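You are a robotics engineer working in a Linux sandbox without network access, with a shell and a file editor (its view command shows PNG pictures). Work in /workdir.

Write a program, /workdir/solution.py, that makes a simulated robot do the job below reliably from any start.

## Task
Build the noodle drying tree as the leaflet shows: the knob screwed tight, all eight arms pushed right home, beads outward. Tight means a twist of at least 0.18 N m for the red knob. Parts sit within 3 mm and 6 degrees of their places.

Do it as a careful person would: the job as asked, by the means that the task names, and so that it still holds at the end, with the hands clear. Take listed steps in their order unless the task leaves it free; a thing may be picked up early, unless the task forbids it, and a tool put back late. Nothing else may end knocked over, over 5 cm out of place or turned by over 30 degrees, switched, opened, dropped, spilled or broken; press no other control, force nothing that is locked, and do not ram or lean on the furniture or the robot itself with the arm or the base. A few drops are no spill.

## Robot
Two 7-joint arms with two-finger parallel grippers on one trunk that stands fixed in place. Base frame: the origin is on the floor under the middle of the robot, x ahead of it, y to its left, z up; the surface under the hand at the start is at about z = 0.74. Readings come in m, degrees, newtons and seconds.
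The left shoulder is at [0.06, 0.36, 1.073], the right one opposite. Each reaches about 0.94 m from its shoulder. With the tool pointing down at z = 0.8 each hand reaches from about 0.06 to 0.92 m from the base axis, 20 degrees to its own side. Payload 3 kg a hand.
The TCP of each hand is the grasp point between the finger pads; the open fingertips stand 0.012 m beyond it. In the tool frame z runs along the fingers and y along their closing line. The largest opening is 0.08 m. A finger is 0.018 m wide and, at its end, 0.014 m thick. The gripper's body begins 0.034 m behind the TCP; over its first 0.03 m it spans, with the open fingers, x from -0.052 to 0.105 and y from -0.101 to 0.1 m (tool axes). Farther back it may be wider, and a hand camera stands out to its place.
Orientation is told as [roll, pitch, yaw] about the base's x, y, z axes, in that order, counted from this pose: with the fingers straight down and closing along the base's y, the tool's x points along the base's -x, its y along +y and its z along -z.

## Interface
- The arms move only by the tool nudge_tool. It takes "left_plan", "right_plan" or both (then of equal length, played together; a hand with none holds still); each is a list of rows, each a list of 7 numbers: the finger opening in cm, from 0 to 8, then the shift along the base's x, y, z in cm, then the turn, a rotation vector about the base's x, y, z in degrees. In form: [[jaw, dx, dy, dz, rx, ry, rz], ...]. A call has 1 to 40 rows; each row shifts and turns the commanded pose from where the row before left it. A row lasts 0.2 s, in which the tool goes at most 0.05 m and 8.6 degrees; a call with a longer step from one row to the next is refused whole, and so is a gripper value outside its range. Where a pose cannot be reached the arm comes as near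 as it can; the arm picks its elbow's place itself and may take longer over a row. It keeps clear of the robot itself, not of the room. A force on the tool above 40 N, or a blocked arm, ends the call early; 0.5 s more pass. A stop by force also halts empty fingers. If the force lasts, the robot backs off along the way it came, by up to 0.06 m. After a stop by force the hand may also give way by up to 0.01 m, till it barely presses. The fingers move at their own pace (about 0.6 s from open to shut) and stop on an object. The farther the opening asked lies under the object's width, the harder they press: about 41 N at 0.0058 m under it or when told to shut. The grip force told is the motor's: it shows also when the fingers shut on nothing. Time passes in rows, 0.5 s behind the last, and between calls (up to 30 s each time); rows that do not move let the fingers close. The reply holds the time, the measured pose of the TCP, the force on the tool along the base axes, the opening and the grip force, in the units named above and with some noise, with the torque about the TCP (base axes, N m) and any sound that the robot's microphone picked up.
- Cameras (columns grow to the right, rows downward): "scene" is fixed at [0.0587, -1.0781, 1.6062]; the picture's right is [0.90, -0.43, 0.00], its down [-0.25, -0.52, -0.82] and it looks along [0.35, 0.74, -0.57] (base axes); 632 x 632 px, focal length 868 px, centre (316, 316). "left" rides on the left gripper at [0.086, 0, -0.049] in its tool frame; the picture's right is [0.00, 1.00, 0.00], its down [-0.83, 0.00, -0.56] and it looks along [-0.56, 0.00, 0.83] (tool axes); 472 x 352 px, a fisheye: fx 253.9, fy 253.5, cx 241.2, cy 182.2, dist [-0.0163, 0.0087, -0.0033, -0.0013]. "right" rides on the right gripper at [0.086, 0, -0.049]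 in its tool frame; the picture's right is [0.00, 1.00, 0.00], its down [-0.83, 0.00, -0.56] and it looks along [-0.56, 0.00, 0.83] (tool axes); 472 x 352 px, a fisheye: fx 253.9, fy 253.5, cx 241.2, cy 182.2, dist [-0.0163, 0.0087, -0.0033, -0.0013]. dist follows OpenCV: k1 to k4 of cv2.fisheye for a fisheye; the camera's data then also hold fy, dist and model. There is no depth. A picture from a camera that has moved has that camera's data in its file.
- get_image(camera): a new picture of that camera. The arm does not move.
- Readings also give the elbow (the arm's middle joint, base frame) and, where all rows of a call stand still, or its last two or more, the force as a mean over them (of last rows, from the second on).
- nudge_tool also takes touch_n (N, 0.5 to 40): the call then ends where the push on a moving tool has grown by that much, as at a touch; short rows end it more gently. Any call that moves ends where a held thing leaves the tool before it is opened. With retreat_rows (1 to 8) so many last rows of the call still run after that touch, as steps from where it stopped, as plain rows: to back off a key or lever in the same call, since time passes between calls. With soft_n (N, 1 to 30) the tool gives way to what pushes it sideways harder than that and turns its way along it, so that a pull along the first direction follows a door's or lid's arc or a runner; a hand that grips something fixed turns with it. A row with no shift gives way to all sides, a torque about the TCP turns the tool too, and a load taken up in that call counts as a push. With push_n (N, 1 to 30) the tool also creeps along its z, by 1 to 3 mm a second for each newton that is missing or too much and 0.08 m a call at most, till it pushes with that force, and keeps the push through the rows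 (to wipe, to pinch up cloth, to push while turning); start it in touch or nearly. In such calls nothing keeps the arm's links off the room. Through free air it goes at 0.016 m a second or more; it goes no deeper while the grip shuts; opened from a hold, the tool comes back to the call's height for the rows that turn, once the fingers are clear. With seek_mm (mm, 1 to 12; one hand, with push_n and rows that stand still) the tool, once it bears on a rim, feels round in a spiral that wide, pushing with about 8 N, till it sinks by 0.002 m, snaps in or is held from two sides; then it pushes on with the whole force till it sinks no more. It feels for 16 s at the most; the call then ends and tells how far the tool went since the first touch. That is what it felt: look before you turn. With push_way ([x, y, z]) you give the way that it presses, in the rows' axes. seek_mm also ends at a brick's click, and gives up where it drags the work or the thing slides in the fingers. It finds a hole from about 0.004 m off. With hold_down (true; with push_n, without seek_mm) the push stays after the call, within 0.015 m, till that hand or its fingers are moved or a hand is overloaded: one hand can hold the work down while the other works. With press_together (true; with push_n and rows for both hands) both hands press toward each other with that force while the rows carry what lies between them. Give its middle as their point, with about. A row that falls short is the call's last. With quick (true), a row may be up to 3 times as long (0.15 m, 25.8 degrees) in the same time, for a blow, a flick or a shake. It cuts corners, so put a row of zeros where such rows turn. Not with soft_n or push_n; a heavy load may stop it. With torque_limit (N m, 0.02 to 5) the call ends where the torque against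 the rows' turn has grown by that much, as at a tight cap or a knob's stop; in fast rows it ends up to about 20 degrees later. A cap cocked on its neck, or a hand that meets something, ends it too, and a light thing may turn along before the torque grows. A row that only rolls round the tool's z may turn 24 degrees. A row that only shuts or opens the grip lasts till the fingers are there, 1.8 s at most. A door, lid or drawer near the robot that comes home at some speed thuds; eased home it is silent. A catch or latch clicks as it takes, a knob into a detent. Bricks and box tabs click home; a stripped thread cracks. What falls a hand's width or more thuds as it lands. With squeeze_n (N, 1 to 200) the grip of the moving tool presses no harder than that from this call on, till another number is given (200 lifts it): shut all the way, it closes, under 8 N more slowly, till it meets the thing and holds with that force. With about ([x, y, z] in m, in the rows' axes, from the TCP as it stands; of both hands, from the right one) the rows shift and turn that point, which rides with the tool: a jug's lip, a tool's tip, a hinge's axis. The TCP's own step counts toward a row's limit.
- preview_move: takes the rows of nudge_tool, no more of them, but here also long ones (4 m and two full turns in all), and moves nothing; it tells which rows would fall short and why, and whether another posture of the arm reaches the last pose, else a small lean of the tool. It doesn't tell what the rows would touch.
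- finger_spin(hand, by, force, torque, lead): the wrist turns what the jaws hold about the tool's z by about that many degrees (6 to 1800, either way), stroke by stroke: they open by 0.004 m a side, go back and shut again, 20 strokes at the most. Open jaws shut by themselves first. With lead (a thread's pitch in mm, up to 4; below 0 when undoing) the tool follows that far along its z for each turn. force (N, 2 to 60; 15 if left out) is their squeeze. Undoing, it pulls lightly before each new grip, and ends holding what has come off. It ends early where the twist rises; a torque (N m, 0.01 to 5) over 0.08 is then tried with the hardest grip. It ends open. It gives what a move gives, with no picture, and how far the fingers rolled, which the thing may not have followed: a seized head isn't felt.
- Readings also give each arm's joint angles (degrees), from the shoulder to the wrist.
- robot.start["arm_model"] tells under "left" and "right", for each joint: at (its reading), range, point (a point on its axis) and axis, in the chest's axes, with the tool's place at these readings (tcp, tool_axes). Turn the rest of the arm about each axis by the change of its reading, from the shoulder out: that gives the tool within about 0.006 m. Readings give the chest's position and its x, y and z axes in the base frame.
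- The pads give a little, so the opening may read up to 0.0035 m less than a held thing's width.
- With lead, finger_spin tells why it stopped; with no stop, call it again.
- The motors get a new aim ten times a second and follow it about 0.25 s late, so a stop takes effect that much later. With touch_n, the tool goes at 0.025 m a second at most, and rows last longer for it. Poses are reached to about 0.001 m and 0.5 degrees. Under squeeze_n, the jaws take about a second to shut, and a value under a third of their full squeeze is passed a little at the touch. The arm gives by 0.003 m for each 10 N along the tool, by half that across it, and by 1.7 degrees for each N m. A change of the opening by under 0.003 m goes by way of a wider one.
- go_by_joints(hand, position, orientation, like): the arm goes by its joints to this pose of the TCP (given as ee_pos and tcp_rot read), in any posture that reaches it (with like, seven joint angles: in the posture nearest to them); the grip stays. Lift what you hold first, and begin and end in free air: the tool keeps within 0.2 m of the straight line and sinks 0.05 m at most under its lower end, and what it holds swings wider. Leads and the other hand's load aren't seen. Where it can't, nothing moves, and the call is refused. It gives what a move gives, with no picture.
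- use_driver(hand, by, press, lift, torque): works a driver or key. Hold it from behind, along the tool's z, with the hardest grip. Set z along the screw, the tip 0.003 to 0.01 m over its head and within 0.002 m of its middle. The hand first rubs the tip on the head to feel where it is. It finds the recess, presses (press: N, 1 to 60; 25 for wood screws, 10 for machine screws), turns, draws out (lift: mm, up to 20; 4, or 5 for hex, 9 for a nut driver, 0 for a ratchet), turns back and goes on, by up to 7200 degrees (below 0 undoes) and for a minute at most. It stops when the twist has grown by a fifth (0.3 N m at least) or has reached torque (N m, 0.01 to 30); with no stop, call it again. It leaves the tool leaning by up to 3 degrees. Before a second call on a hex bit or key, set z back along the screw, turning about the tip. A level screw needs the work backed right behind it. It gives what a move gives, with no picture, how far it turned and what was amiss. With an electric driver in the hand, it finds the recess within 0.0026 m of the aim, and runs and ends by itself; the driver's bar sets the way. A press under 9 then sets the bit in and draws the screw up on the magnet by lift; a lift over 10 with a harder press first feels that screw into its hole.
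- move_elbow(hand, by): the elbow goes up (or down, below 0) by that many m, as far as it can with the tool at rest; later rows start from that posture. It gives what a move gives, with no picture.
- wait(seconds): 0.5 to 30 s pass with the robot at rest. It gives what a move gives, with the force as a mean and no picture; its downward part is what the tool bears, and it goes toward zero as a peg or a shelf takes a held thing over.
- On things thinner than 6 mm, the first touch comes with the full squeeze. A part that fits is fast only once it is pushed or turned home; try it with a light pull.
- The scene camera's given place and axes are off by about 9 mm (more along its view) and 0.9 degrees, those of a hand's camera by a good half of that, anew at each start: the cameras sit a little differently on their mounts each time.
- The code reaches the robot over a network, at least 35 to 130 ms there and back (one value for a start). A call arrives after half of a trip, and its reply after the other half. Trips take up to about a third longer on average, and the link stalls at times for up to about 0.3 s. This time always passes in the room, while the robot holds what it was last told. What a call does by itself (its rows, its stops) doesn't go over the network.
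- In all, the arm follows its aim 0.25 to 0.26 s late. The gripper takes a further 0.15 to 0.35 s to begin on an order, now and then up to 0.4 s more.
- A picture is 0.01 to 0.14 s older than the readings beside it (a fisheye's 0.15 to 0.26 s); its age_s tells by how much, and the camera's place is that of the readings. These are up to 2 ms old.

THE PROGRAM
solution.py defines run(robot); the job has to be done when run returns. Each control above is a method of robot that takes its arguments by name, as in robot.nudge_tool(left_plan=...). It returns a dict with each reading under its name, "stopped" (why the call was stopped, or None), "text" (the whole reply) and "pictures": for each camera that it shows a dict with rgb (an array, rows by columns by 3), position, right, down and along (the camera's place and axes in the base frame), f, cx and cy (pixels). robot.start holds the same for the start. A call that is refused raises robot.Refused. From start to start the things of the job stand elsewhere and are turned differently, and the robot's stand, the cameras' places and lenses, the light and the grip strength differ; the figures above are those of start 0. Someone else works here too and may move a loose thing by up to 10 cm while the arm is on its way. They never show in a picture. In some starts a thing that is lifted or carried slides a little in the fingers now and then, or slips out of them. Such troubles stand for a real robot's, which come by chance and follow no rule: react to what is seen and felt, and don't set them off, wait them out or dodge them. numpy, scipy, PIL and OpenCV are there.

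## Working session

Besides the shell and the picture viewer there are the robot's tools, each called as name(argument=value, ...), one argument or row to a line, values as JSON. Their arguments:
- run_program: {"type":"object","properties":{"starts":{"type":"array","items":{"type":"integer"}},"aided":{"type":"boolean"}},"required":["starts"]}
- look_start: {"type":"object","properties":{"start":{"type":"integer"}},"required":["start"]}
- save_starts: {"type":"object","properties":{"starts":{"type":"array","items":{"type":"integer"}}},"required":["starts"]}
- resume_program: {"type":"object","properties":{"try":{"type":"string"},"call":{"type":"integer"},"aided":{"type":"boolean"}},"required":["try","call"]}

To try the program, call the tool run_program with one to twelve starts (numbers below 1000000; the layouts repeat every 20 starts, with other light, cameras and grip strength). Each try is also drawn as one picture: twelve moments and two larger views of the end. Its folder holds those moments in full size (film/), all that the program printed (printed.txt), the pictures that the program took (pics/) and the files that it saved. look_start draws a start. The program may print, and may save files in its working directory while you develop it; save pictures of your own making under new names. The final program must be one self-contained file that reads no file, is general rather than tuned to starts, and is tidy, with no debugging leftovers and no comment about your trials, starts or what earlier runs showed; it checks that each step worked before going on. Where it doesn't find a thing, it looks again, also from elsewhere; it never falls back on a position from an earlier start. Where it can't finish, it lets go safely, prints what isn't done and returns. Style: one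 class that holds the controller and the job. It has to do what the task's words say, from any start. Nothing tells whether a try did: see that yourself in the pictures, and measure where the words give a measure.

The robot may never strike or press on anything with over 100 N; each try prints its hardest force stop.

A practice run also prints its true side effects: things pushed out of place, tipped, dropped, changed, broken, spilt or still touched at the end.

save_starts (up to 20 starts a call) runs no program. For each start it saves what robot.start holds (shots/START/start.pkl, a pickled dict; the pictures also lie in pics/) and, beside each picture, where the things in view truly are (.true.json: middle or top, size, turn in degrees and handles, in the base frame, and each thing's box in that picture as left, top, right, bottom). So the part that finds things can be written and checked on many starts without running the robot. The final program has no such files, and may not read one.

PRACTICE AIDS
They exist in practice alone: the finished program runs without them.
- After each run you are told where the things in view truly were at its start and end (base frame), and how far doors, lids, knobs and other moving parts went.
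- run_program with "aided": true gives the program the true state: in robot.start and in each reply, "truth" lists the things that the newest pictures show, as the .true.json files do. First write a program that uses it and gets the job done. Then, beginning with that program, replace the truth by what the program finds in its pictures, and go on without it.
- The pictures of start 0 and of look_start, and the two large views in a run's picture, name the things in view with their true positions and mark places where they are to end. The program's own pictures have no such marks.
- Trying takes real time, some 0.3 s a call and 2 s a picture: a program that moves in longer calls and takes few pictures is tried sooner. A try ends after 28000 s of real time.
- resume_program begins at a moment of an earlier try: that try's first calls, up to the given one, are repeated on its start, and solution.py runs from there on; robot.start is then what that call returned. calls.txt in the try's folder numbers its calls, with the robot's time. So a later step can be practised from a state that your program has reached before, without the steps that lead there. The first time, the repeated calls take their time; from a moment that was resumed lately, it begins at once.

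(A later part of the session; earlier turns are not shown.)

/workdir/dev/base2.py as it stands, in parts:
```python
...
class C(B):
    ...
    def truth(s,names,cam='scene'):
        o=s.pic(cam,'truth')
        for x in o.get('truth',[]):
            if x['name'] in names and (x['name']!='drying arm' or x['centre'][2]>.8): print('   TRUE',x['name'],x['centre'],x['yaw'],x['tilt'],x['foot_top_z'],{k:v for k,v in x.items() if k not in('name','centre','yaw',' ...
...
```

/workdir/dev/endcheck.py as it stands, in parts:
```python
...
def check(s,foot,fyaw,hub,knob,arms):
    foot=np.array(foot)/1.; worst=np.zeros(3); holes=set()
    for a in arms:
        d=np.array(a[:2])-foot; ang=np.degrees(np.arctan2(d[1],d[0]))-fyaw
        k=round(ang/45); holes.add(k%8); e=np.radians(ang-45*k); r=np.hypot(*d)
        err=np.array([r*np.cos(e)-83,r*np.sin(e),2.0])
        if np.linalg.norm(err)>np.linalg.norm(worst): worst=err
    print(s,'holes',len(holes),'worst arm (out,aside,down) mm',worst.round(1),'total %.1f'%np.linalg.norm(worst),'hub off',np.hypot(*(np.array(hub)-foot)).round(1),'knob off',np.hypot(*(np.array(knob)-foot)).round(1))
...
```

View /workdir/dev/ends061.png

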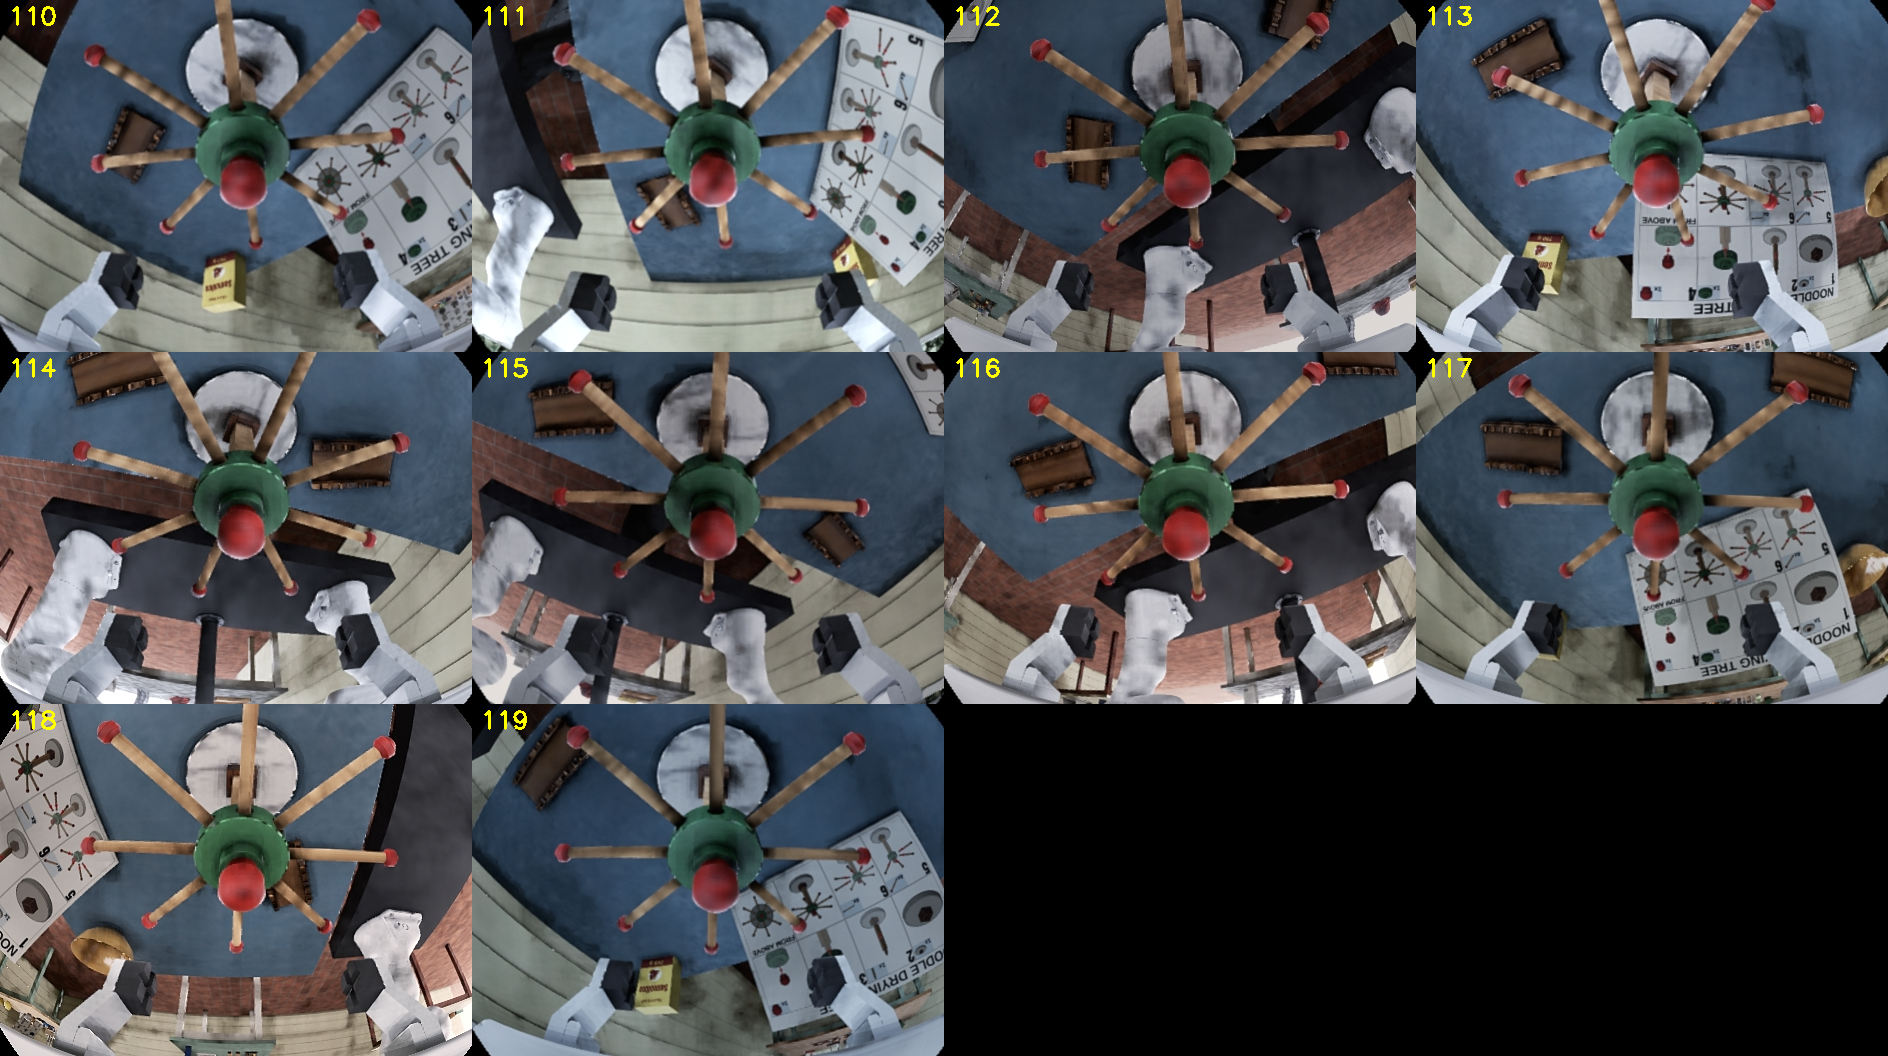

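```bash
cd /workdir && cat > dev/endcheck2.py <<'E'
"""Range of each arm's sideways offset that is consistent with the rounded truth."""
import numpy as np,re,sys
rng=np.random.default_rng(0)
def parse(path):
    out=[]
    for l in open(path):
        m=re.match(r"\s*check\((.*)\)\s*$",l)
        if m: out.append(eval('('+m.group(1)+')'))
    return out
allres=[]
for s,foot,fyaw,hub,knob,arms in parse(sys.argv[1]):
    A=np.array(arms,float); c=A.mean(0); d=A-c
    ang=np.degrees(np.arctan2(d[:,1],d[:,0]))-fyaw; e=(ang+22.5)%45-22.5
    res=np.radians(e-e.mean())*83; allres+=list(res)
    print(s,'centre-hub',(c-hub).round(1),'mean heading vs foot %.2f'%e.mean(),'aside',res.round(1),'out',(np.hypot(*d.T)-83).round(1))
print('rms aside',np.std(allres).round(2),'(rounding alone gives 0.26)','max',np.abs(allres).max().round(2))
E
python3 dev/endcheck2.py dev/endcheck.py; cat dev/lat.py | head -30
```

```text
110 centre-hub [ 0.1 -0.5] mean heading vs foot 0.31 aside [-0.2  0.3 -0.4 -0.7  0.8  0.4  0.  -0.3] out [-0.2  0.7 -0.1  0.3  0.1 -0.2  0.   0.7]
111 centre-hub [-0.2 -0.1] mean heading vs foot 0.76 aside [-0.7  0.1 -0.5  0.7  0.5 -0.4  0.4 -0.1] out [ 0.7  0.3 -0.   0.7  0.3  0.4  0.5  0.7]
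112 centre-hub [-0.1  0. ] mean heading vs foot -0.30 aside [ 0.3 -0.3 -0.5  0.2  0.2 -0.5 -0.3  1. ] out [ 0.3  0.1  0.1  0.2  0.4 -0.1 -0.1  0.4]
113 centre-hub [-0.6  0.1] mean heading vs foot 0.53 aside [ 0.1  0.4 -0.2 -0.6  0.6 -0.4 -0.1  0.3] out [ 0.6  0.4  0.1  0.1 -0.1  0.6  0.1  0.3]
114 centre-hub [-0.1 -0.2] mean heading vs foot 0.26 aside [ 0.6 -0.9 -0.6  0.6  0.3  0.1  0.4 -0.6] out [ 0.5 -0.2  0.1  0.4  0.2  0.3 -0.2  0.2]
115 centre-hub [-0.5  0.1] mean heading vs foot 0.05 aside [-0.9 -0.1  0.1  0.1 -0.3  0.7  0.6 -0.1] out [0.2 0.6 0.7 0.1 0.1 0.3 0.4 0.6]
116 centre-hub [ 0.2 -0.5] mean heading vs foot -0.63 aside [-1.1 -0.6  0.8 -0.1  0.9  0.6  0.4 -0.8] out [-0.2  0.3 -0.3  0.1  0.   0.2  0.7  0.4]
117 centre-hub [0.  0.1] mean heading vs foot 0.76 aside [ 0.3  0.1 -0.2  0.3  0.   0.2 -0.5 -0.1] out [0.4 0.3 0.2 0.1 0.1 0.3 0.5 0.4]
118 centre-hub [ 0.4 -0.1] mean heading vs foot -1.01 aside [ 0.5 -0.  -0.2  0.5  0.3 -0.  -0.4 -0.5] out [ 0.4  0.2  0.3 -0.   0.5 -0.   0.2 -0.2]
119 centre-hub [0.  0.2] mean heading vs foot -0.11 aside [-0.3  0.6  0.2 -0.8  0.9 -0.3 -0.3  0. ] out [ 0.4  0.7 -0.3  0.3 -0.3 -0.2  0.1  0.2]
rms aside 0.48 (rounding alone gives 0.26) max 1.12
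import sys,glob,pickle,re,numpy as np
np.set_printoptions(linewidth=200,suppress=True,precision=1)
def wrap(a,p=360): return (a+p/2)%p-p/2
for run in sorted(sum((glob.glob('/workdir/runs/'+p+'*') for p in sys.argv[1:]),[])):
    vs=sorted(glob.glob(run+'/v*.pkl'))
    if not vs: continue
    T=pickle.load(open(vs[-1],'rb')).get('truth') or []
    hub=[t for t in T if t['name']=='green hub']
    arms=[t for t in T if t['name']=='drying arm' and t['centre'][2]>.95]
    if not hub or len(arms)<8: continue
    hub=hub[0]; d=np.array([t['centre'] for t in arms])-hub['centre']
    s=np.radians(wrap(np.degrees(np.arctan2(d[:,1],d[:,0]))-hub['yaw'],45))*83
    r=np.hypot(d[:,0],d[:,1])*1000-83
    print(run.split('/')[-1].ljust(12),f"side mean {s.mean():4.1f} max {abs(s).max():.1f} about-mean {abs(s-s.mean()).max():.1f} | out mean {r.mean():4.1f} max {r.max():.1f} | z",set(np.round(d[:,2]*1000+6).astype(int).tolist()))
```

run_program(
  starts=[120,121,122,123,124,125,126,127,128,129],
)

```text
start 120: the program ran to its end; ended at 1026 s after 524 calls; force stops 0; side effects: none; picture: runs/062_start120/film.png
truly, at the start (base frame, m): marble foot middle [0.531, -0.043, 0.767], turned 174.0 degrees; square post middle [0.568, 0.242, 0.752], turned 84.0 degrees; green hub middle [0.52, -0.394, 0.759], turned 91.0 degrees; drying arm middle [0.359, 0.17, 0.763], turned -111.0 degrees; drying arm middle [0.344, 0.133, 0.763], turned -111.0 degrees; drying arm middle [0.331, 0.097, 0.763], turned -111.0 degrees; drying arm middle [0.317, 0.062, 0.763], turned -111.0 degrees; drying arm middle [0.32, -0.229, 0.763], turned -64.0 degrees; drying arm middle [0.338, -0.265, 0.763], turned -64.0 degrees; drying arm middle [0.354, -0.299, 0.763], turned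 -64.0 degrees; drying arm middle [0.37, -0.331, 0.763], turned -64.0 degrees; red knob middle [0.644, -0.41, 0.757], turned -47.0 degrees; notched rest middle [0.351, -0.278, 0.751], turned -64.0 degrees; mixing basin middle [0.835, 0.38, 0.783], turned -90.0 degrees; notched rest middle [0.343, 0.114, 0.751], turned -111.0 degrees; leaflet middle [0.827, -0.114, 0.873], turned -91.0 degrees
truly, at the end (base frame, m): marble foot middle [0.531, -0.043, 0.767], turned 174.0 degrees; square post middle [0.531, -0.043, 0.88], turned -96.0 degrees; green hub middle [0.53, -0.043, 0.969], turned 84.0 degrees; drying arm middle [0.583, -0.107, 0.961], turned -140.0 degrees; drying arm middle [0.613, -0.052, 0.961], turned -96.0 degrees; drying arm middle [0.522, -0.126, 0.961], turned 174.0 degrees; drying arm middle [0.448, -0.034, 0.961], turned 84.0 degrees; drying arm middle [0.594, 0.01, 0.961], turned -50.0 degrees; drying arm middle [0.54, 0.04, 0.961], turned -7.0 degrees; drying arm middle [0.466, -0.095, 0.961], turned 128.0 degrees; drying arm middle [0.478, 0.021, 0.961], turned 40.0 degrees; red knob middle [0.531, -0.043, 1.005], turned -71.0 degrees
The drying tree is built.

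start 121: the program ran to its end; ended at 1058 s after 554 calls; force stops 0; side effects: none; picture: runs/062_start121/film.png
truly, at the start (base frame, m): marble foot middle [0.467, -0.067, 0.767], turned 23.0 degrees; square post middle [0.583, 0.251, 0.752], turned 85.0 degrees; green hub middle [0.641, -0.091, 0.759], turned 17.0 degrees; drying arm middle [0.439, 0.203, 0.763], turned -78.0 degrees; drying arm middle [0.447, 0.164, 0.763], turned -78.0 degrees; drying arm middle [0.455, 0.126, 0.763], turned -78.0 degrees; drying arm middle [0.463, 0.089, 0.763], turned -78.0 degrees; drying arm middle [0.473, -0.256, 0.763], turned -55.0 degrees; drying arm middle [0.496, -0.288, 0.763], turned -55.0 degrees; drying arm middle [0.518, -0.319, 0.763], turned -55.0 degrees; drying arm middle [0.539, -0.348, 0.763], turned -55.0 degrees; red knob middle [0.489, -0.47, 0.757], turned -94.0 degrees; notched rest middle [0.511, -0.299, 0.751], turned -55.0 degrees; notched rest middle [0.457, 0.147, 0.751], turned -78.0 degrees; leaflet middle [0.843, 0.001, 0.873], turned -95.0 degrees
truly, at the end (base frame, m): marble foot middle [0.467, -0.067, 0.767], turned 23.0 degrees; square post middle [0.467, -0.068, 0.88], turned -158.0 degrees; green hub middle [0.467, -0.068, 0.969], turned 22.0 degrees; drying arm middle [0.436, -0.145, 0.961], turned 158.0 degrees; drying arm middle [0.39, -0.099, 0.961], turned 112.0 degrees; drying arm middle [0.391, -0.035, 0.961], turned 67.0 degrees; drying arm middle [0.499, 0.009, 0.961], turned -23.0 degrees; drying arm middle [0.544, -0.099, 0.961], turned -110.0 degrees; drying arm middle [0.435, 0.009, 0.961], turned 23.0 degrees; drying arm middle [0.544, -0.036, 0.961], turned -67.0 degrees; drying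 arm middle [0.5, -0.144, 0.961], turned -157.0 degrees; red knob middle [0.467, -0.068, 1.005], turned -91.0 degrees
The drying tree is built.

start 122: the program ran to its end; ended at 1004 s after 523 calls; force stops 0; side effects: none; picture: runs/062_start122/film.png
truly, at the start (base frame, m): marble foot middle [0.514, 0.073, 0.767], turned -4.0 degrees; square post middle [0.627, 0.388, 0.752], turned 84.0 degrees; green hub middle [0.632, -0.207, 0.759], turned 48.0 degrees; drying arm middle [0.484, 0.392, 0.763], turned -117.0 degrees; drying arm middle [0.466, 0.356, 0.763], turned -117.0 degrees; drying arm middle [0.448, 0.323, 0.763], turned -117.0 degrees; drying arm middle [0.431, 0.289, 0.763], turned -117.0 degrees; drying arm middle [0.425, -0.216, 0.763], turned -108.0 degrees; drying arm middle [0.413, -0.254, 0.763], turned -108.0 degrees; drying arm middle [0.401, -0.29, 0.763], turned -108.0 degrees; drying arm middle [0.39, -0.324, 0.763], turned -108.0 degrees; red knob middle [0.535, -0.339, 0.757], turned -117.0 degrees; notched rest middle [0.463, 0.337, 0.751], turned -117.0 degrees; notched rest middle [0.413, -0.273, 0.751], turned -108.0 degrees
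truly, at the end (base frame, m): marble foot middle [0.514, 0.073, 0.767], turned -4.0 degrees; square post middle [0.514, 0.073, 0.88], turned -94.0 degrees; green hub middle [0.513, 0.073, 0.969], turned 86.0 degrees; drying arm middle [0.451, 0.018, 0.961], turned 132.0 degrees; drying arm middle [0.508, -0.01, 0.961], turned 176.0 degrees; drying arm middle [0.596, 0.067, 0.961], turned -95.0 degrees; drying arm middle [0.519, 0.156, 0.961], turned -4.0 degrees; drying arm middle [0.576, 0.128, 0.961], turned -48.0 degrees; drying arm middle [0.459, 0.136, 0.961], turned 41.0 degrees; drying arm middle [0.43, 0.079, 0.961], turned 86.0 degrees; drying arm middle [0.568, 0.011, 0.961], turned -139.0 degrees; red knob middle [0.514, 0.073, 1.005], turned -140.0 degrees; notched rest middle [0.463, 0.337, 0.751], turned -117.0 degrees
The drying tree is built.

start 123: the program ran to its end; ended at 1093 s after 553 calls; force stops 0; side effects: none; picture: runs/062_start123/film.png
truly, at the start (base frame, m): marble foot middle [0.577, 0.08, 0.767], turned -28.0 degrees; square post middle [0.568, 0.317, 0.752], turned 58.0 degrees; green hub middle [0.35, 0.123, 0.759], turned -80.0 degrees; drying arm middle [0.348, 0.35, 0.763], turned -103.0 degrees; drying arm middle [0.339, 0.311, 0.763], turned -103.0 degrees; drying arm middle [0.33, 0.274, 0.763], turned -103.0 degrees; drying arm middle [0.321, 0.237, 0.763], turned -103.0 degrees; drying arm middle [0.37, -0.13, 0.763], turned -84.0 degrees; drying arm middle [0.374, -0.17, 0.763], turned -84.0 degrees; drying arm middle [0.378, -0.208, 0.763], turned -84.0 degrees; drying arm middle [0.382, -0.244, 0.763], turned -84.0 degrees; red knob middle [0.506, -0.275, 0.757], turned 76.0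 degrees; notched rest middle [0.341, 0.292, 0.751], turned -103.0 degrees; leaflet middle [0.862, 0.084, 0.873], turned -90.0 degrees; notched rest middle [0.382, -0.187, 0.751], turned -84.0 degrees
truly, at the end (base frame, m): marble foot middle [0.577, 0.08, 0.767], turned -28.0 degrees; square post middle [0.576, 0.08, 0.88], turned -118.0 degrees; green hub middle [0.576, 0.08, 0.969], turned -119.0 degrees; drying arm middle [0.552, 0.16, 0.961], turned 17.0 degrees; drying arm middle [0.649, 0.039, 0.961], turned -121.0 degrees; drying arm middle [0.503, 0.12, 0.961], turned 61.0 degrees; drying arm middle [0.6, 0.0, 0.961], turned -164.0 degrees; drying arm middle [0.536, 0.007, 0.961], turned 152.0 degrees; drying arm middle [0.656, 0.103, 0.961], turned -74.0 degrees; drying arm middle [0.616, 0.153, 0.961], turned -29.0 degrees; drying arm middle [0.496, 0.057, 0.961], turned 107.0 degrees; red knob middle [0.576, 0.08, 1.005], turned 26.0 degrees; notched rest middle [0.341, 0.291, 0.751], turned -103.0 degrees
The drying tree is built.

start 124: the program ran to its end; ended at 1152 s after 592 calls; force stops 0; side effects: none; picture: runs/062_start124/film.png
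truly, at the start (base frame, m): marble foot middle [0.325, -0.162, 0.767], turned -165.0 degrees; square post middle [0.658, 0.083, 0.752], turned 59.0 degrees; green hub middle [0.542, -0.271, 0.759], turned 109.0 degrees; drying arm middle [0.339, 0.225, 0.763], turned -79.0 degrees; drying arm middle [0.347, 0.186, 0.763], turned -79.0 degrees; drying arm middle [0.354, 0.148, 0.763], turned -79.0 degrees; drying arm middle [0.362, 0.111, 0.763], turned -79.0 degrees; drying arm middle [0.338, -0.342, 0.763], turned -108.0 degrees; drying arm middle [0.326, -0.38, 0.763], turned -108.0 degrees; drying arm middle [0.315, -0.416, 0.763], turned -108.0 degrees; drying arm middle [0.304, -0.451, 0.763], turned -108.0 degrees; red knob middle [0.295, -0.53, 0.757], turned -179.0 degrees; notched rest middle [0.326, -0.399, 0.751], turned -108.0 degrees; notched rest middle [0.356, 0.169, 0.751], turned -79.0 degrees; leaflet middle [0.772, -0.281, 0.873], turned -99.0 degrees
truly, at the end (base frame, m): marble foot middle [0.325, -0.161, 0.767], turned -165.0 degrees; square post middle [0.326, -0.162, 0.88], turned -165.0 degrees; green hub middle [0.326, -0.162, 0.969], turned 105.0 degrees; drying arm middle [0.398, -0.204, 0.961], turned -119.0 degrees; drying arm middle [0.285, -0.234, 0.961], turned 151.0 degrees; drying arm middle [0.245, -0.184, 0.961], turned 102.0 degrees; drying arm middle [0.368, -0.09, 0.961], turned -30.0 degrees; drying arm middle [0.305, -0.081, 0.961], turned 14.0 degrees; drying arm middle [0.253, -0.121, 0.961], turned 60.0 degrees; drying arm middle [0.347, -0.242, 0.961], turned -165.0 degrees; drying arm middle [0.406, -0.141, 0.961], turned -76.0 degrees; red knob middle [0.326, -0.162, 1.005], turned 178.0 degrees; notched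 rest middle [0.326, -0.402, 0.751], turned -108.0 degrees
The drying tree is built.

start 125: the program ran to its end; ended at 1033 s after 531 calls; force stops 0; side effects: none; picture: runs/062_start125/film.png
truly, at the start (base frame, m): marble foot middle [0.384, -0.083, 0.767], turned 102.0 degrees; square post middle [0.508, 0.333, 0.752], turned 65.0 degrees; green hub middle [0.587, -0.235, 0.759], turned 137.0 degrees; drying arm middle [0.343, 0.348, 0.763], turned -105.0 degrees; drying arm middle [0.333, 0.309, 0.763], turned -105.0 degrees; drying arm middle [0.323, 0.273, 0.763], turned -105.0 degrees; drying arm middle [0.314, 0.236, 0.763], turned -105.0 degrees; drying arm middle [0.314, -0.23, 0.763], turned -93.0 degrees; drying arm middle [0.312, -0.27, 0.763], turned -93.0 degrees; drying arm middle [0.31, -0.308, 0.763], turned -93.0 degrees; drying arm middle [0.308, -0.344, 0.763], turned -93.0 degrees; red knob middle [0.533, -0.396, 0.757], turned -149.0 degrees; leaflet middle [0.694, 0.084, 0.873], turned -92.0 degrees; notched rest middle [0.334, 0.29, 0.751], turned -105.0 degrees; semolina box middle [0.865, -0.48, 0.82], turned -102.0 degrees; notched rest middle [0.317, -0.288, 0.751], turned -93.0 degrees
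truly, at the end (base frame, m): marble foot middle [0.384, -0.083, 0.767], turned 102.0 degrees; square post middle [0.384, -0.083, 0.88], turned 102.0 degrees; green hub middle [0.384, -0.083, 0.969], turned 102.0 degrees; drying arm middle [0.302, -0.099, 0.961], turned 101.0 degrees; drying arm middle [0.401, -0.164, 0.961], turned -168.0 degrees; drying arm middle [0.454, -0.128, 0.961], turned -123.0 degrees; drying arm middle [0.368, -0.001, 0.961], turned 11.0 degrees; drying arm middle [0.339, -0.153, 0.961], turned 149.0 degrees; drying arm middle [0.429, -0.013, 0.961], turned -34.0 degrees; drying arm middle [0.466, -0.066, 0.961], turned -78.0 degrees; drying arm middle [0.315, -0.037, 0.961], turned 57.0 degrees; red knob middle [0.384, -0.083, 1.005], turned -154.0 degrees; notched rest middle [0.334, 0.29, 0.751], turned -105.0 degrees; notched rest middle [0.317, -0.287, 0.751], turned -93.0 degrees
The drying tree is built.

start 126: the program ran to its end; ended at 1096 s after 590 calls; force stops 0; side effects: none; picture: runs/062_start126/film.png
truly, at the start (base frame, m): marble foot middle [0.74, 0.014, 0.767], turned 51.0 degrees; square post middle [0.81, 0.292, 0.752], turned 58.0 degrees; green hub middle [0.524, -0.003, 0.759], turned 135.0 degrees; drying arm middle [0.637, 0.357, 0.763], turned -108.0 degrees; drying arm middle [0.624, 0.319, 0.763], turned -108.0 degrees; drying arm middle [0.613, 0.283, 0.763], turned -108.0 degrees; drying arm middle [0.601, 0.247, 0.763], turned -108.0 degrees; drying arm middle [0.512, -0.214, 0.763], turned -82.0 degrees; drying arm middle [0.517, -0.254, 0.763], turned -82.0 degrees; drying arm middle [0.523, -0.291, 0.763], turned -82.0 degrees; drying arm middle [0.528, -0.327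, 0.763], turned -82.0 degrees; red knob middle [0.6, -0.404, 0.757], turned 51.0 degrees; notched rest middle [0.625, 0.3, 0.751], turned -108.0 degrees; notched rest middle [0.526, -0.271, 0.751], turned -82.0 degrees
truly, at the end (base frame, m): marble foot middle [0.74, 0.014, 0.767], turned 51.0 degrees; square post middle [0.74, 0.015, 0.88], turned 51.0 degrees; green hub middle [0.74, 0.015, 0.969], turned 51.0 degrees; drying arm middle [0.688, -0.05, 0.961], turned 142.0 degrees; drying arm middle [0.658, 0.005, 0.961], turned 97.0 degrees; drying arm middle [0.793, 0.079, 0.961], turned -38.0 degrees; drying arm middle [0.731, 0.097, 0.961], turned 6.0 degrees; drying arm middle [0.823, 0.023, 0.961], turned -81.0 degrees; drying arm middle [0.806, -0.037, 0.961], turned -132.0 degrees; drying arm middle [0.75, -0.068, 0.961], turned -174.0 degrees; drying arm middle [0.675, 0.066, 0.961], turned 52.0 degrees; red knob middle [0.74, 0.015, 1.005], turned -6.0 degrees
The drying tree is built.

start 127: the program ran to its end; ended at 987 s after 499 calls; force stops 0; side effects: none; picture: runs/062_start127/film.png
truly, at the start (base frame, m): marble foot middle [0.497, -0.107, 0.767], turned 158.0 degrees; square post middle [0.703, 0.23, 0.752], turned 113.0 degrees; green hub middle [0.683, -0.117, 0.759], turned 47.0 degrees; drying arm middle [0.477, 0.165, 0.763], turned -57.0 degrees; drying arm middle [0.498, 0.132, 0.763], turned -57.0 degrees; drying arm middle [0.519, 0.1, 0.763], turned -57.0 degrees; drying arm middle [0.539, 0.068, 0.763], turned -57.0 degrees; drying arm middle [0.628, -0.302, 0.763], turned -102.0 degrees; drying arm middle [0.619, -0.341, 0.763], turned -102.0 degrees; drying arm middle [0.611,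 -0.378, 0.763], turned -102.0 degrees; drying arm middle [0.603, -0.414, 0.763], turned -102.0 degrees; red knob middle [0.554, -0.486, 0.757], turned -57.0 degrees; notched rest middle [0.513, 0.12, 0.751], turned -57.0 degrees; notched rest middle [0.621, -0.36, 0.751], turned -102.0 degrees
truly, at the end (base frame, m): marble foot middle [0.497, -0.107, 0.767], turned 158.0 degrees; square post middle [0.497, -0.107, 0.88], turned -112.0 degrees; green hub middle [0.497, -0.107, 0.969], turned 68.0 degrees; drying arm middle [0.573, -0.075, 0.961], turned -67.0 degrees; drying arm middle [0.42, -0.139, 0.961], turned 112.0 degrees; drying arm middle [0.529, -0.031, 0.961], turned -23.0 degrees; drying arm middle [0.464, -0.184, 0.961], turned 156.0 degrees; drying arm middle [0.465, -0.03, 0.961], turned 23.0 degrees; drying arm middle [0.528, -0.185, 0.961], turned -159.0 degrees; drying arm middle [0.42, -0.075, 0.961], turned 67.0 degrees; drying arm middle [0.574, -0.139, 0.961], turned -112.0 degrees; red knob middle [0.497, -0.107, 1.005], turned -98.0 degrees
The drying tree is built.

start 128: the program ran to its end; ended at 1178 s after 627 calls; force stops 0; side effects: none; picture: runs/062_start128/film.png
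truly, at the start (base frame, m): marble foot middle [0.415, -0.014, 0.767], turned 40.0 degrees; square post middle [0.491, 0.309, 0.752], turned 89.0 degrees; green hub middle [0.676, -0.325, 0.759], turned 40.0 degrees; drying arm middle [0.378, 0.291, 0.763], turned -114.0 degrees; drying arm middle [0.362, 0.254, 0.763], turned -114.0 degrees; drying arm middle [0.346, 0.22, 0.763], turned -114.0 degrees; drying arm middle [0.331, 0.185, 0.763], turned -114.0 degrees; drying arm middle [0.414, -0.199, 0.763], turned -56.0 degrees; drying arm middle [0.436, -0.232, 0.763], turned -56.0 degrees; drying arm middle [0.457, -0.264, 0.763], turned -56.0 degrees; drying arm middle [0.478, -0.294, 0.763], turned -56.0 degrees; red knob middle [0.337, -0.446, 0.757], turned -139.0 degrees; notched rest middle [0.36, 0.235, 0.751], turned -114.0 degrees; leaflet middle [0.721, 0.103, 0.873], turned -92.0 degrees; notched rest middle [0.451, -0.244, 0.751], turned -56.0 degrees; mixing basin middle [0.835, 0.48, 0.783], turned -90.0 degrees
truly, at the end (base frame, m): marble foot middle [0.415, -0.014, 0.767], turned 40.0 degrees; square post middle [0.415, -0.014, 0.88], turned 130.0 degrees; green hub middle [0.416, -0.014, 0.969], turned 40.0 degrees; drying arm middle [0.408, -0.097, 0.961], turned 175.0 degrees; drying arm middle [0.479, 0.04, 0.961], turned -50.0 degrees; drying arm middle [0.423, 0.069, 0.961], turned -5.0 degrees; drying arm middle [0.498, -0.021, 0.961], turned -96.0 degrees; drying arm middle [0.333, -0.005, 0.961], turned 85.0 degrees; drying arm middle [0.362, 0.05, 0.961], turned 39.0 degrees; drying arm middle [0.352, -0.067, 0.961], turned 129.0 degrees; drying arm middle [0.469, -0.078, 0.961], turned -140.0 degrees; red knob middle [0.415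, -0.014, 1.005], turned -114.0 degrees
Setback: the post slipped out of the fingers
The drying tree is built.

start 129: the program ran to its end; ended at 1116 s after 597 calls; force stops 0; side effects: none; picture: runs/062_start129/film.png
truly, at the start (base frame, m): marble foot middle [0.58, 0.023, 0.767], turned 120.0 degrees; square post middle [0.648, 0.275, 0.752], turned 77.0 degrees; green hub middle [0.603, -0.257, 0.759], turned 60.0 degrees; drying arm middle [0.418, 0.335, 0.763], turned -82.0 degrees; drying arm middle [0.424, 0.296, 0.763], turned -82.0 degrees; drying arm middle [0.43, 0.258, 0.763], turned -82.0 degrees; drying arm middle [0.435, 0.22, 0.763], turned -82.0 degrees; drying arm middle [0.368, -0.157, 0.763], turned -71.0 degrees; drying arm middle [0.381, -0.194, 0.763], turned -71.0 degrees; drying arm middle [0.394, -0.23, 0.763], turned -71.0 degrees; drying arm middle [0.406, -0.264, 0.763], turned -71.0 degrees; red knob middle [0.579, -0.431, 0.757], turned 50.0 degrees; notched rest middle [0.433, 0.279, 0.751], turned -82.0 degrees; notched rest middle [0.393, -0.209, 0.751], turned -71.0 degrees; leaflet middle [0.821, -0.027, 0.873], turned -93.0 degrees
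truly, at the end (base frame, m): marble foot middle [0.58, 0.023, 0.767], turned 120.0 degrees; square post middle [0.58, 0.023, 0.88], turned 30.0 degrees; green hub middle [0.58, 0.023, 0.969], turned 29.0 degrees; drying arm middle [0.507, -0.018, 0.961], turned 120.0 degrees; drying arm middle [0.557, -0.057, 0.961], turned 164.0 degrees; drying arm middle [0.602, 0.103, 0.961], turned -16.0 degrees; drying arm middle [0.539, 0.096, 0.961], turned 29.0 degrees; drying arm middle [0.66, 0.001, 0.961], turned -107.0 degrees; drying arm middle [0.5, 0.045, 0.961], turned 74.0 degrees; drying arm middle [0.652, 0.064, 0.961], turned -61.0 degrees; drying arm middle [0.621, -0.05, 0.961], turned -151.0 degrees; red knob middle [0.58, 0.023, 1.005], turned 61.0 degrees
The drying tree is built.
```

```bash
cd /workdir && cat > dev/end062.py <<'E'
    check(120,(531,-43),174,(530,-43),(531,-43),[(583,-107),(613,-52),(522,-126),(448,-34),(594,10),(540,40),(466,-95),(478,21)])
    check(121,(467,-67),23,(467,-68),(467,-68),[(436,-145),(390,-99),(391,-35),(499,9),(544,-99),(435,9),(544,-36),(500,-144)])
    check(122,(514,73),-4,(513,73),(514,73),[(451,18),(508,-10),(596,67),(519,156),(576,128),(459,136),(430,79),(568,11)])
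    check(123,(577,80),-28,(576,80),(576,80),[(552,160),(649,39),(503,120),(600,0),(536,7),(656,103),(616,153),(496,57)])
    check(124,(325,-161),-165,(326,-162),(326,-162),[(398,-204),(285,-234),(245,-184),(368,-90),(305,-81),(253,-121),(347,-242),(406,-141)])
    check(125,(384,-83),102,(384,-83),(384,-83),[(302,-99),(401,-164),(454,-128),(368,-1),(339,-153),(429,-13),(466,-66),(315,-37)])
    check(126,(740,14),51,(740,15),(740,15),[(688,-50),(658,5),(793,79),(731,97),(823,23),(806,-37),(750,-68),(675,66)])
    check(127,(497,-107),158,(497,-107),(497,-107),[(573,-75),(420,-139),(529,-31),(464,-184),(465,-30),(528,-185),(420,-75),(574,-139)])
    check(128,(415,-14),40,(416,-14),(415,-14),[(408,-97),(479,40),(423,69),(498,-21),(333,-5),(362,50),(352,-67),(469,-78)])
    check(129,(580,23),120,(580,23),(580,23),[(507,-18),(557,-57),(602,103),(539,96),(660,1),(500,45),(652,64),(621,-50)])
E
python3 dev/endcheck2.py dev/end062.py
python3 - <<'E'
import sys; sys.path.insert(0,'/workdir/dev')
from endcheck import check
for l in open('/workdir/dev/end062.py'): eval(l.strip())
import glob,cv2,numpy as np
ims=[]
for s in range(120,130):
    f=sorted(glob.glob(f'/workdir/runs/062_start{s}/pics/*.png'))[-3]
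    im=cv2.imread(f); cv2.putText(im,str(s),(8,24),0,.8,(0,255,255),2); ims.append(im)
ims+= [0*ims[0]]*2
cv2.imwrite('/workdir/dev/ends062.png',np.vstack([np.hstack(ims[i:i+4]) for i in (0,4,8)]))
for run in ('061_start116','062_start128'):
    fs=sorted(glob.glob(f'/workdir/runs/{run}/pics/*.png')); print(run,len(fs),[f.split('/')[-1] for f in fs[24:44]])
E
cmp solution.py runs/062_start120/solution.py && cmp solution.py dev/final_061.py && echo same
```

```text
120 centre-hub [0.5 0.1] mean heading vs foot 0.08 aside [ 0.3 -0.6  0.1 -0.3  1.  -0.9 -0.2  0.5] out [-0.1  0.   0.6 -0.  -0.4  0.4 -0.1 -0.3]
121 centre-hub [0.4 0.5] mean heading vs foot -0.42 aside [ 0.6 -0.6 -0.9 -0.1  0.1  0.5 -0.3  0.7] out [ 0.6  0.5  0.  -0.2 -0.2  0.1 -0.2  0.2]
122 centre-hub [0.4 0.1] mean heading vs foot 0.13 aside [ 0.5  0.3 -0.5 -0.   0.1 -0.4 -0.2  0.3] out [ 0.2  0.3 -0.1  0.1  0.3  0.1  0.6 -0.3]
123 centre-hub [ 0.  -0.1] mean heading vs foot -0.75 aside [ 0.6 -0.7 -0.1  0.7 -0.  -0.2  0.1 -0.4] out [0.6 0.7 0.3 0.4 0.1 0.3 0.4 0.2]
124 centre-hub [-0.1 -0.1] mean heading vs foot -0.04 aside [-0.1  0.6  0.3 -0.4 -0.8  0.9 -0.2 -0.3] out [ 0.4 -0.3  0.8  0.5  0.8  0.7 -0.4 -0.1]
125 centre-hub [0.2 0.4] mean heading vs foot -0.28 aside [-0.7 -0.1  0.3 -0.7  0.8  0.8 -0.3 -0.1] out [ 0.9  0.1  0.2  0.2  0.7 -0.2  0.4 -0.1]
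126 centre-hub [ 0.5 -0.6] mean heading vs foot 0.37 aside [-0.8  0.2 -0.7  0.3 -0.6  0.8  0.3  0.6] out [ 0.1  0.   0.3  0.2 -0.1  0.2 -0.1  0.4]
127 centre-hub [-0.4 -0.2] mean heading vs foot -0.69 aside [ 0.8  0.3 -0.5 -0.5 -0.1 -0.5 -0.2  0.6] out [-0.1 -0.1 -0.2  0.4  0.5  0.8  0.1  0.6]
128 centre-hub [-0.5  0.4] mean heading vs foot -0.17 aside [ 0.   0.5 -0.   0.1 -1.2  0.3  0.3 -0.1] out [ 0.7  0.1 -0.  -0.2 -0.1  0.1 -0.   0.7]
129 centre-hub [-0.2  0. ] mean heading vs foot -0.57 aside [-0.  -0.4  0.  -0.4  0.3  0.2  0.2  0.1] out [ 0.5  0.2  0.   0.6  0.2 -0.3  0.1  0.8]
rms aside 0.49 (rounding alone gives 0.26) max 1.15
120 holes 8 worst arm (out,aside,down) mm [-0.7  1.5  2. ] total 2.6 hub off 1.0 knob off 0.0
121 holes 8 worst arm (out,aside,down) mm [-0.  -1.6  2. ] total 2.5 hub off 1.0 knob off 1.0
122 holes 8 worst arm (out,aside,down) mm [ 1.2 -0.1  2. ] total 2.3 hub off 1.0 knob off 0.0
123 holes 8 worst arm (out,aside,down) mm [-0.2 -2.4  2. ] total 3.1 hub off 1.0 knob off 1.0
124 holes 8 worst arm (out,aside,down) mm [0.2 1.9 2. ] total 2.7 hub off 1.4 knob off 1.4
125 holes 8 worst arm (out,aside,down) mm [ 0.5 -1.4  2. ] total 2.5 hub off 0.0 knob off 0.0
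126 holes 8 worst arm (out,aside,down) mm [0.4 1.9 2. ] total 2.8 hub off 1.0 knob off 1.0
127 holes 8 worst arm (out,aside,down) mm [ 0.9 -1.9  2. ] total 2.9 hub off 0.0 knob off 0.0
128 holes 8 worst arm (out,aside,down) mm [-0.5 -1.8  2. ] total 2.8 hub off 1.0 knob off 0.0
129 holes 8 worst arm (out,aside,down) mm [ 0.2 -1.5  2. ] total 2.5 hub off 0.0 knob off 0.0
061_start116 98 ['119_left.png', '126_right.png', '130_right.png', '137_left.png', '141_left.png', '146_left.png', '150_left.png', '155_left.png', '160_left.png', '164_left.png', '169_left.png', '173_left.png', '181_right.png', '185_right.png', '192_left.png', '196_left.png', '200_left.png', '213_left.png', '216_left.png', '230_left.png']
062_start128 106 ['117_right.png', '124_left.png', '129_left.png', '133_left.png', '138_left.png', '142_left.png', '147_left.png', '151_left.png', '166_left.png', '171_left.png', '175_left.png', '180_left.png', '186_right.png', '191_right.png', '197_left.png', '202_left.png', '206_left.png', '217_left.png', '221_left.png', '235_left.png']
same
```

View /workdir/dev/ends062.png

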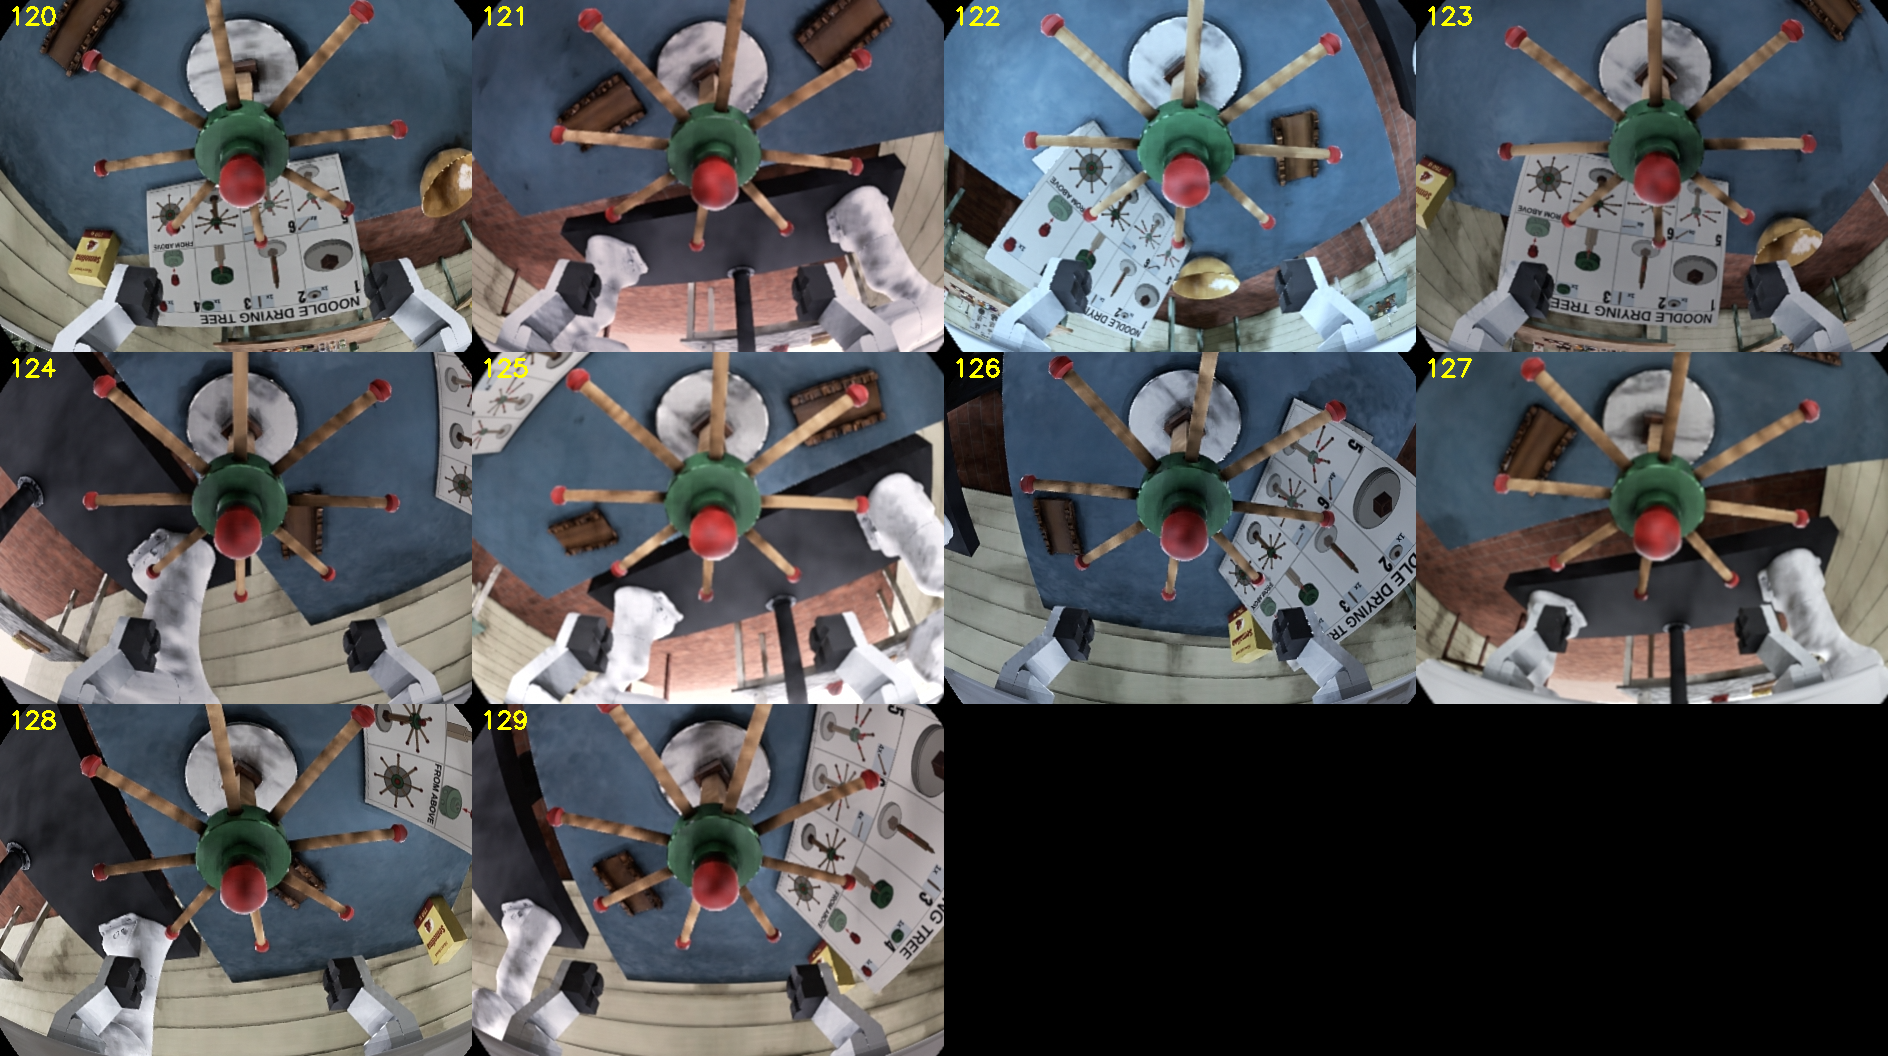

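View /workdir/runs/062_start128/film.png

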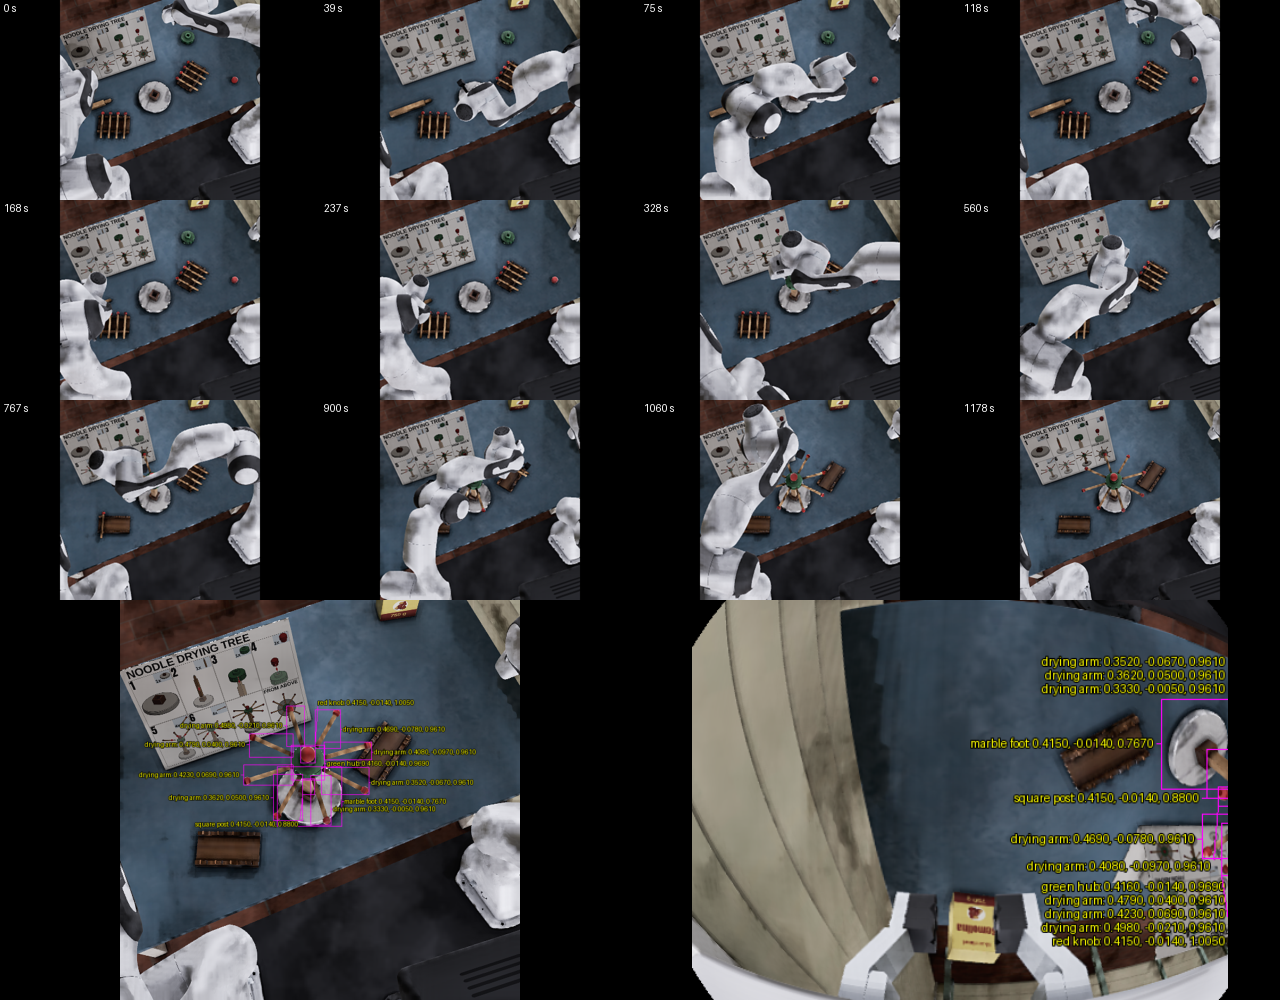

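```bash
cd /workdir && python3 - <<'E'
import cv2,numpy as np
rows=[]
for run,names in (('061_start116',['137_left','146_left','150_left','192_left']),('062_start128',['147_left','151_left','171_left','197_left'])):
    r=[]
    for n in names:
        im=cv2.imread(f'/workdir/runs/{run}/pics/{n}.png'); cv2.putText(im,run[-3:]+' '+n,(8,24),0,.7,(0,255,255),2); r.append(im)
    rows.append(np.hstack(r))
cv2.imwrite('/workdir/dev/setbacks.png',np.vstack(rows))
E
sed -n 148,168p runs/062_start128/calls.txt
```

```text
148 199.4 s wait
149 199.5 s get_image
150 199.6 s preview_move
151 202.0 s nudge_tool
152 203.2 s wait
153 203.3 s get_image
154 203.4 s preview_move
155 206.4 s nudge_tool
156 206.6 s preview_move
157 208.6 s nudge_tool
158 209.7 s wait
159 209.8 s get_image
160 209.9 s preview_move
161 212.3 s nudge_tool
162 213.4 s wait
163 213.6 s get_image
164 214.3 s preview_move
165 217.3 s nudge_tool
166 217.4 s preview_move
167 220.4 s nudge_tool
168 221.6 s wait
```

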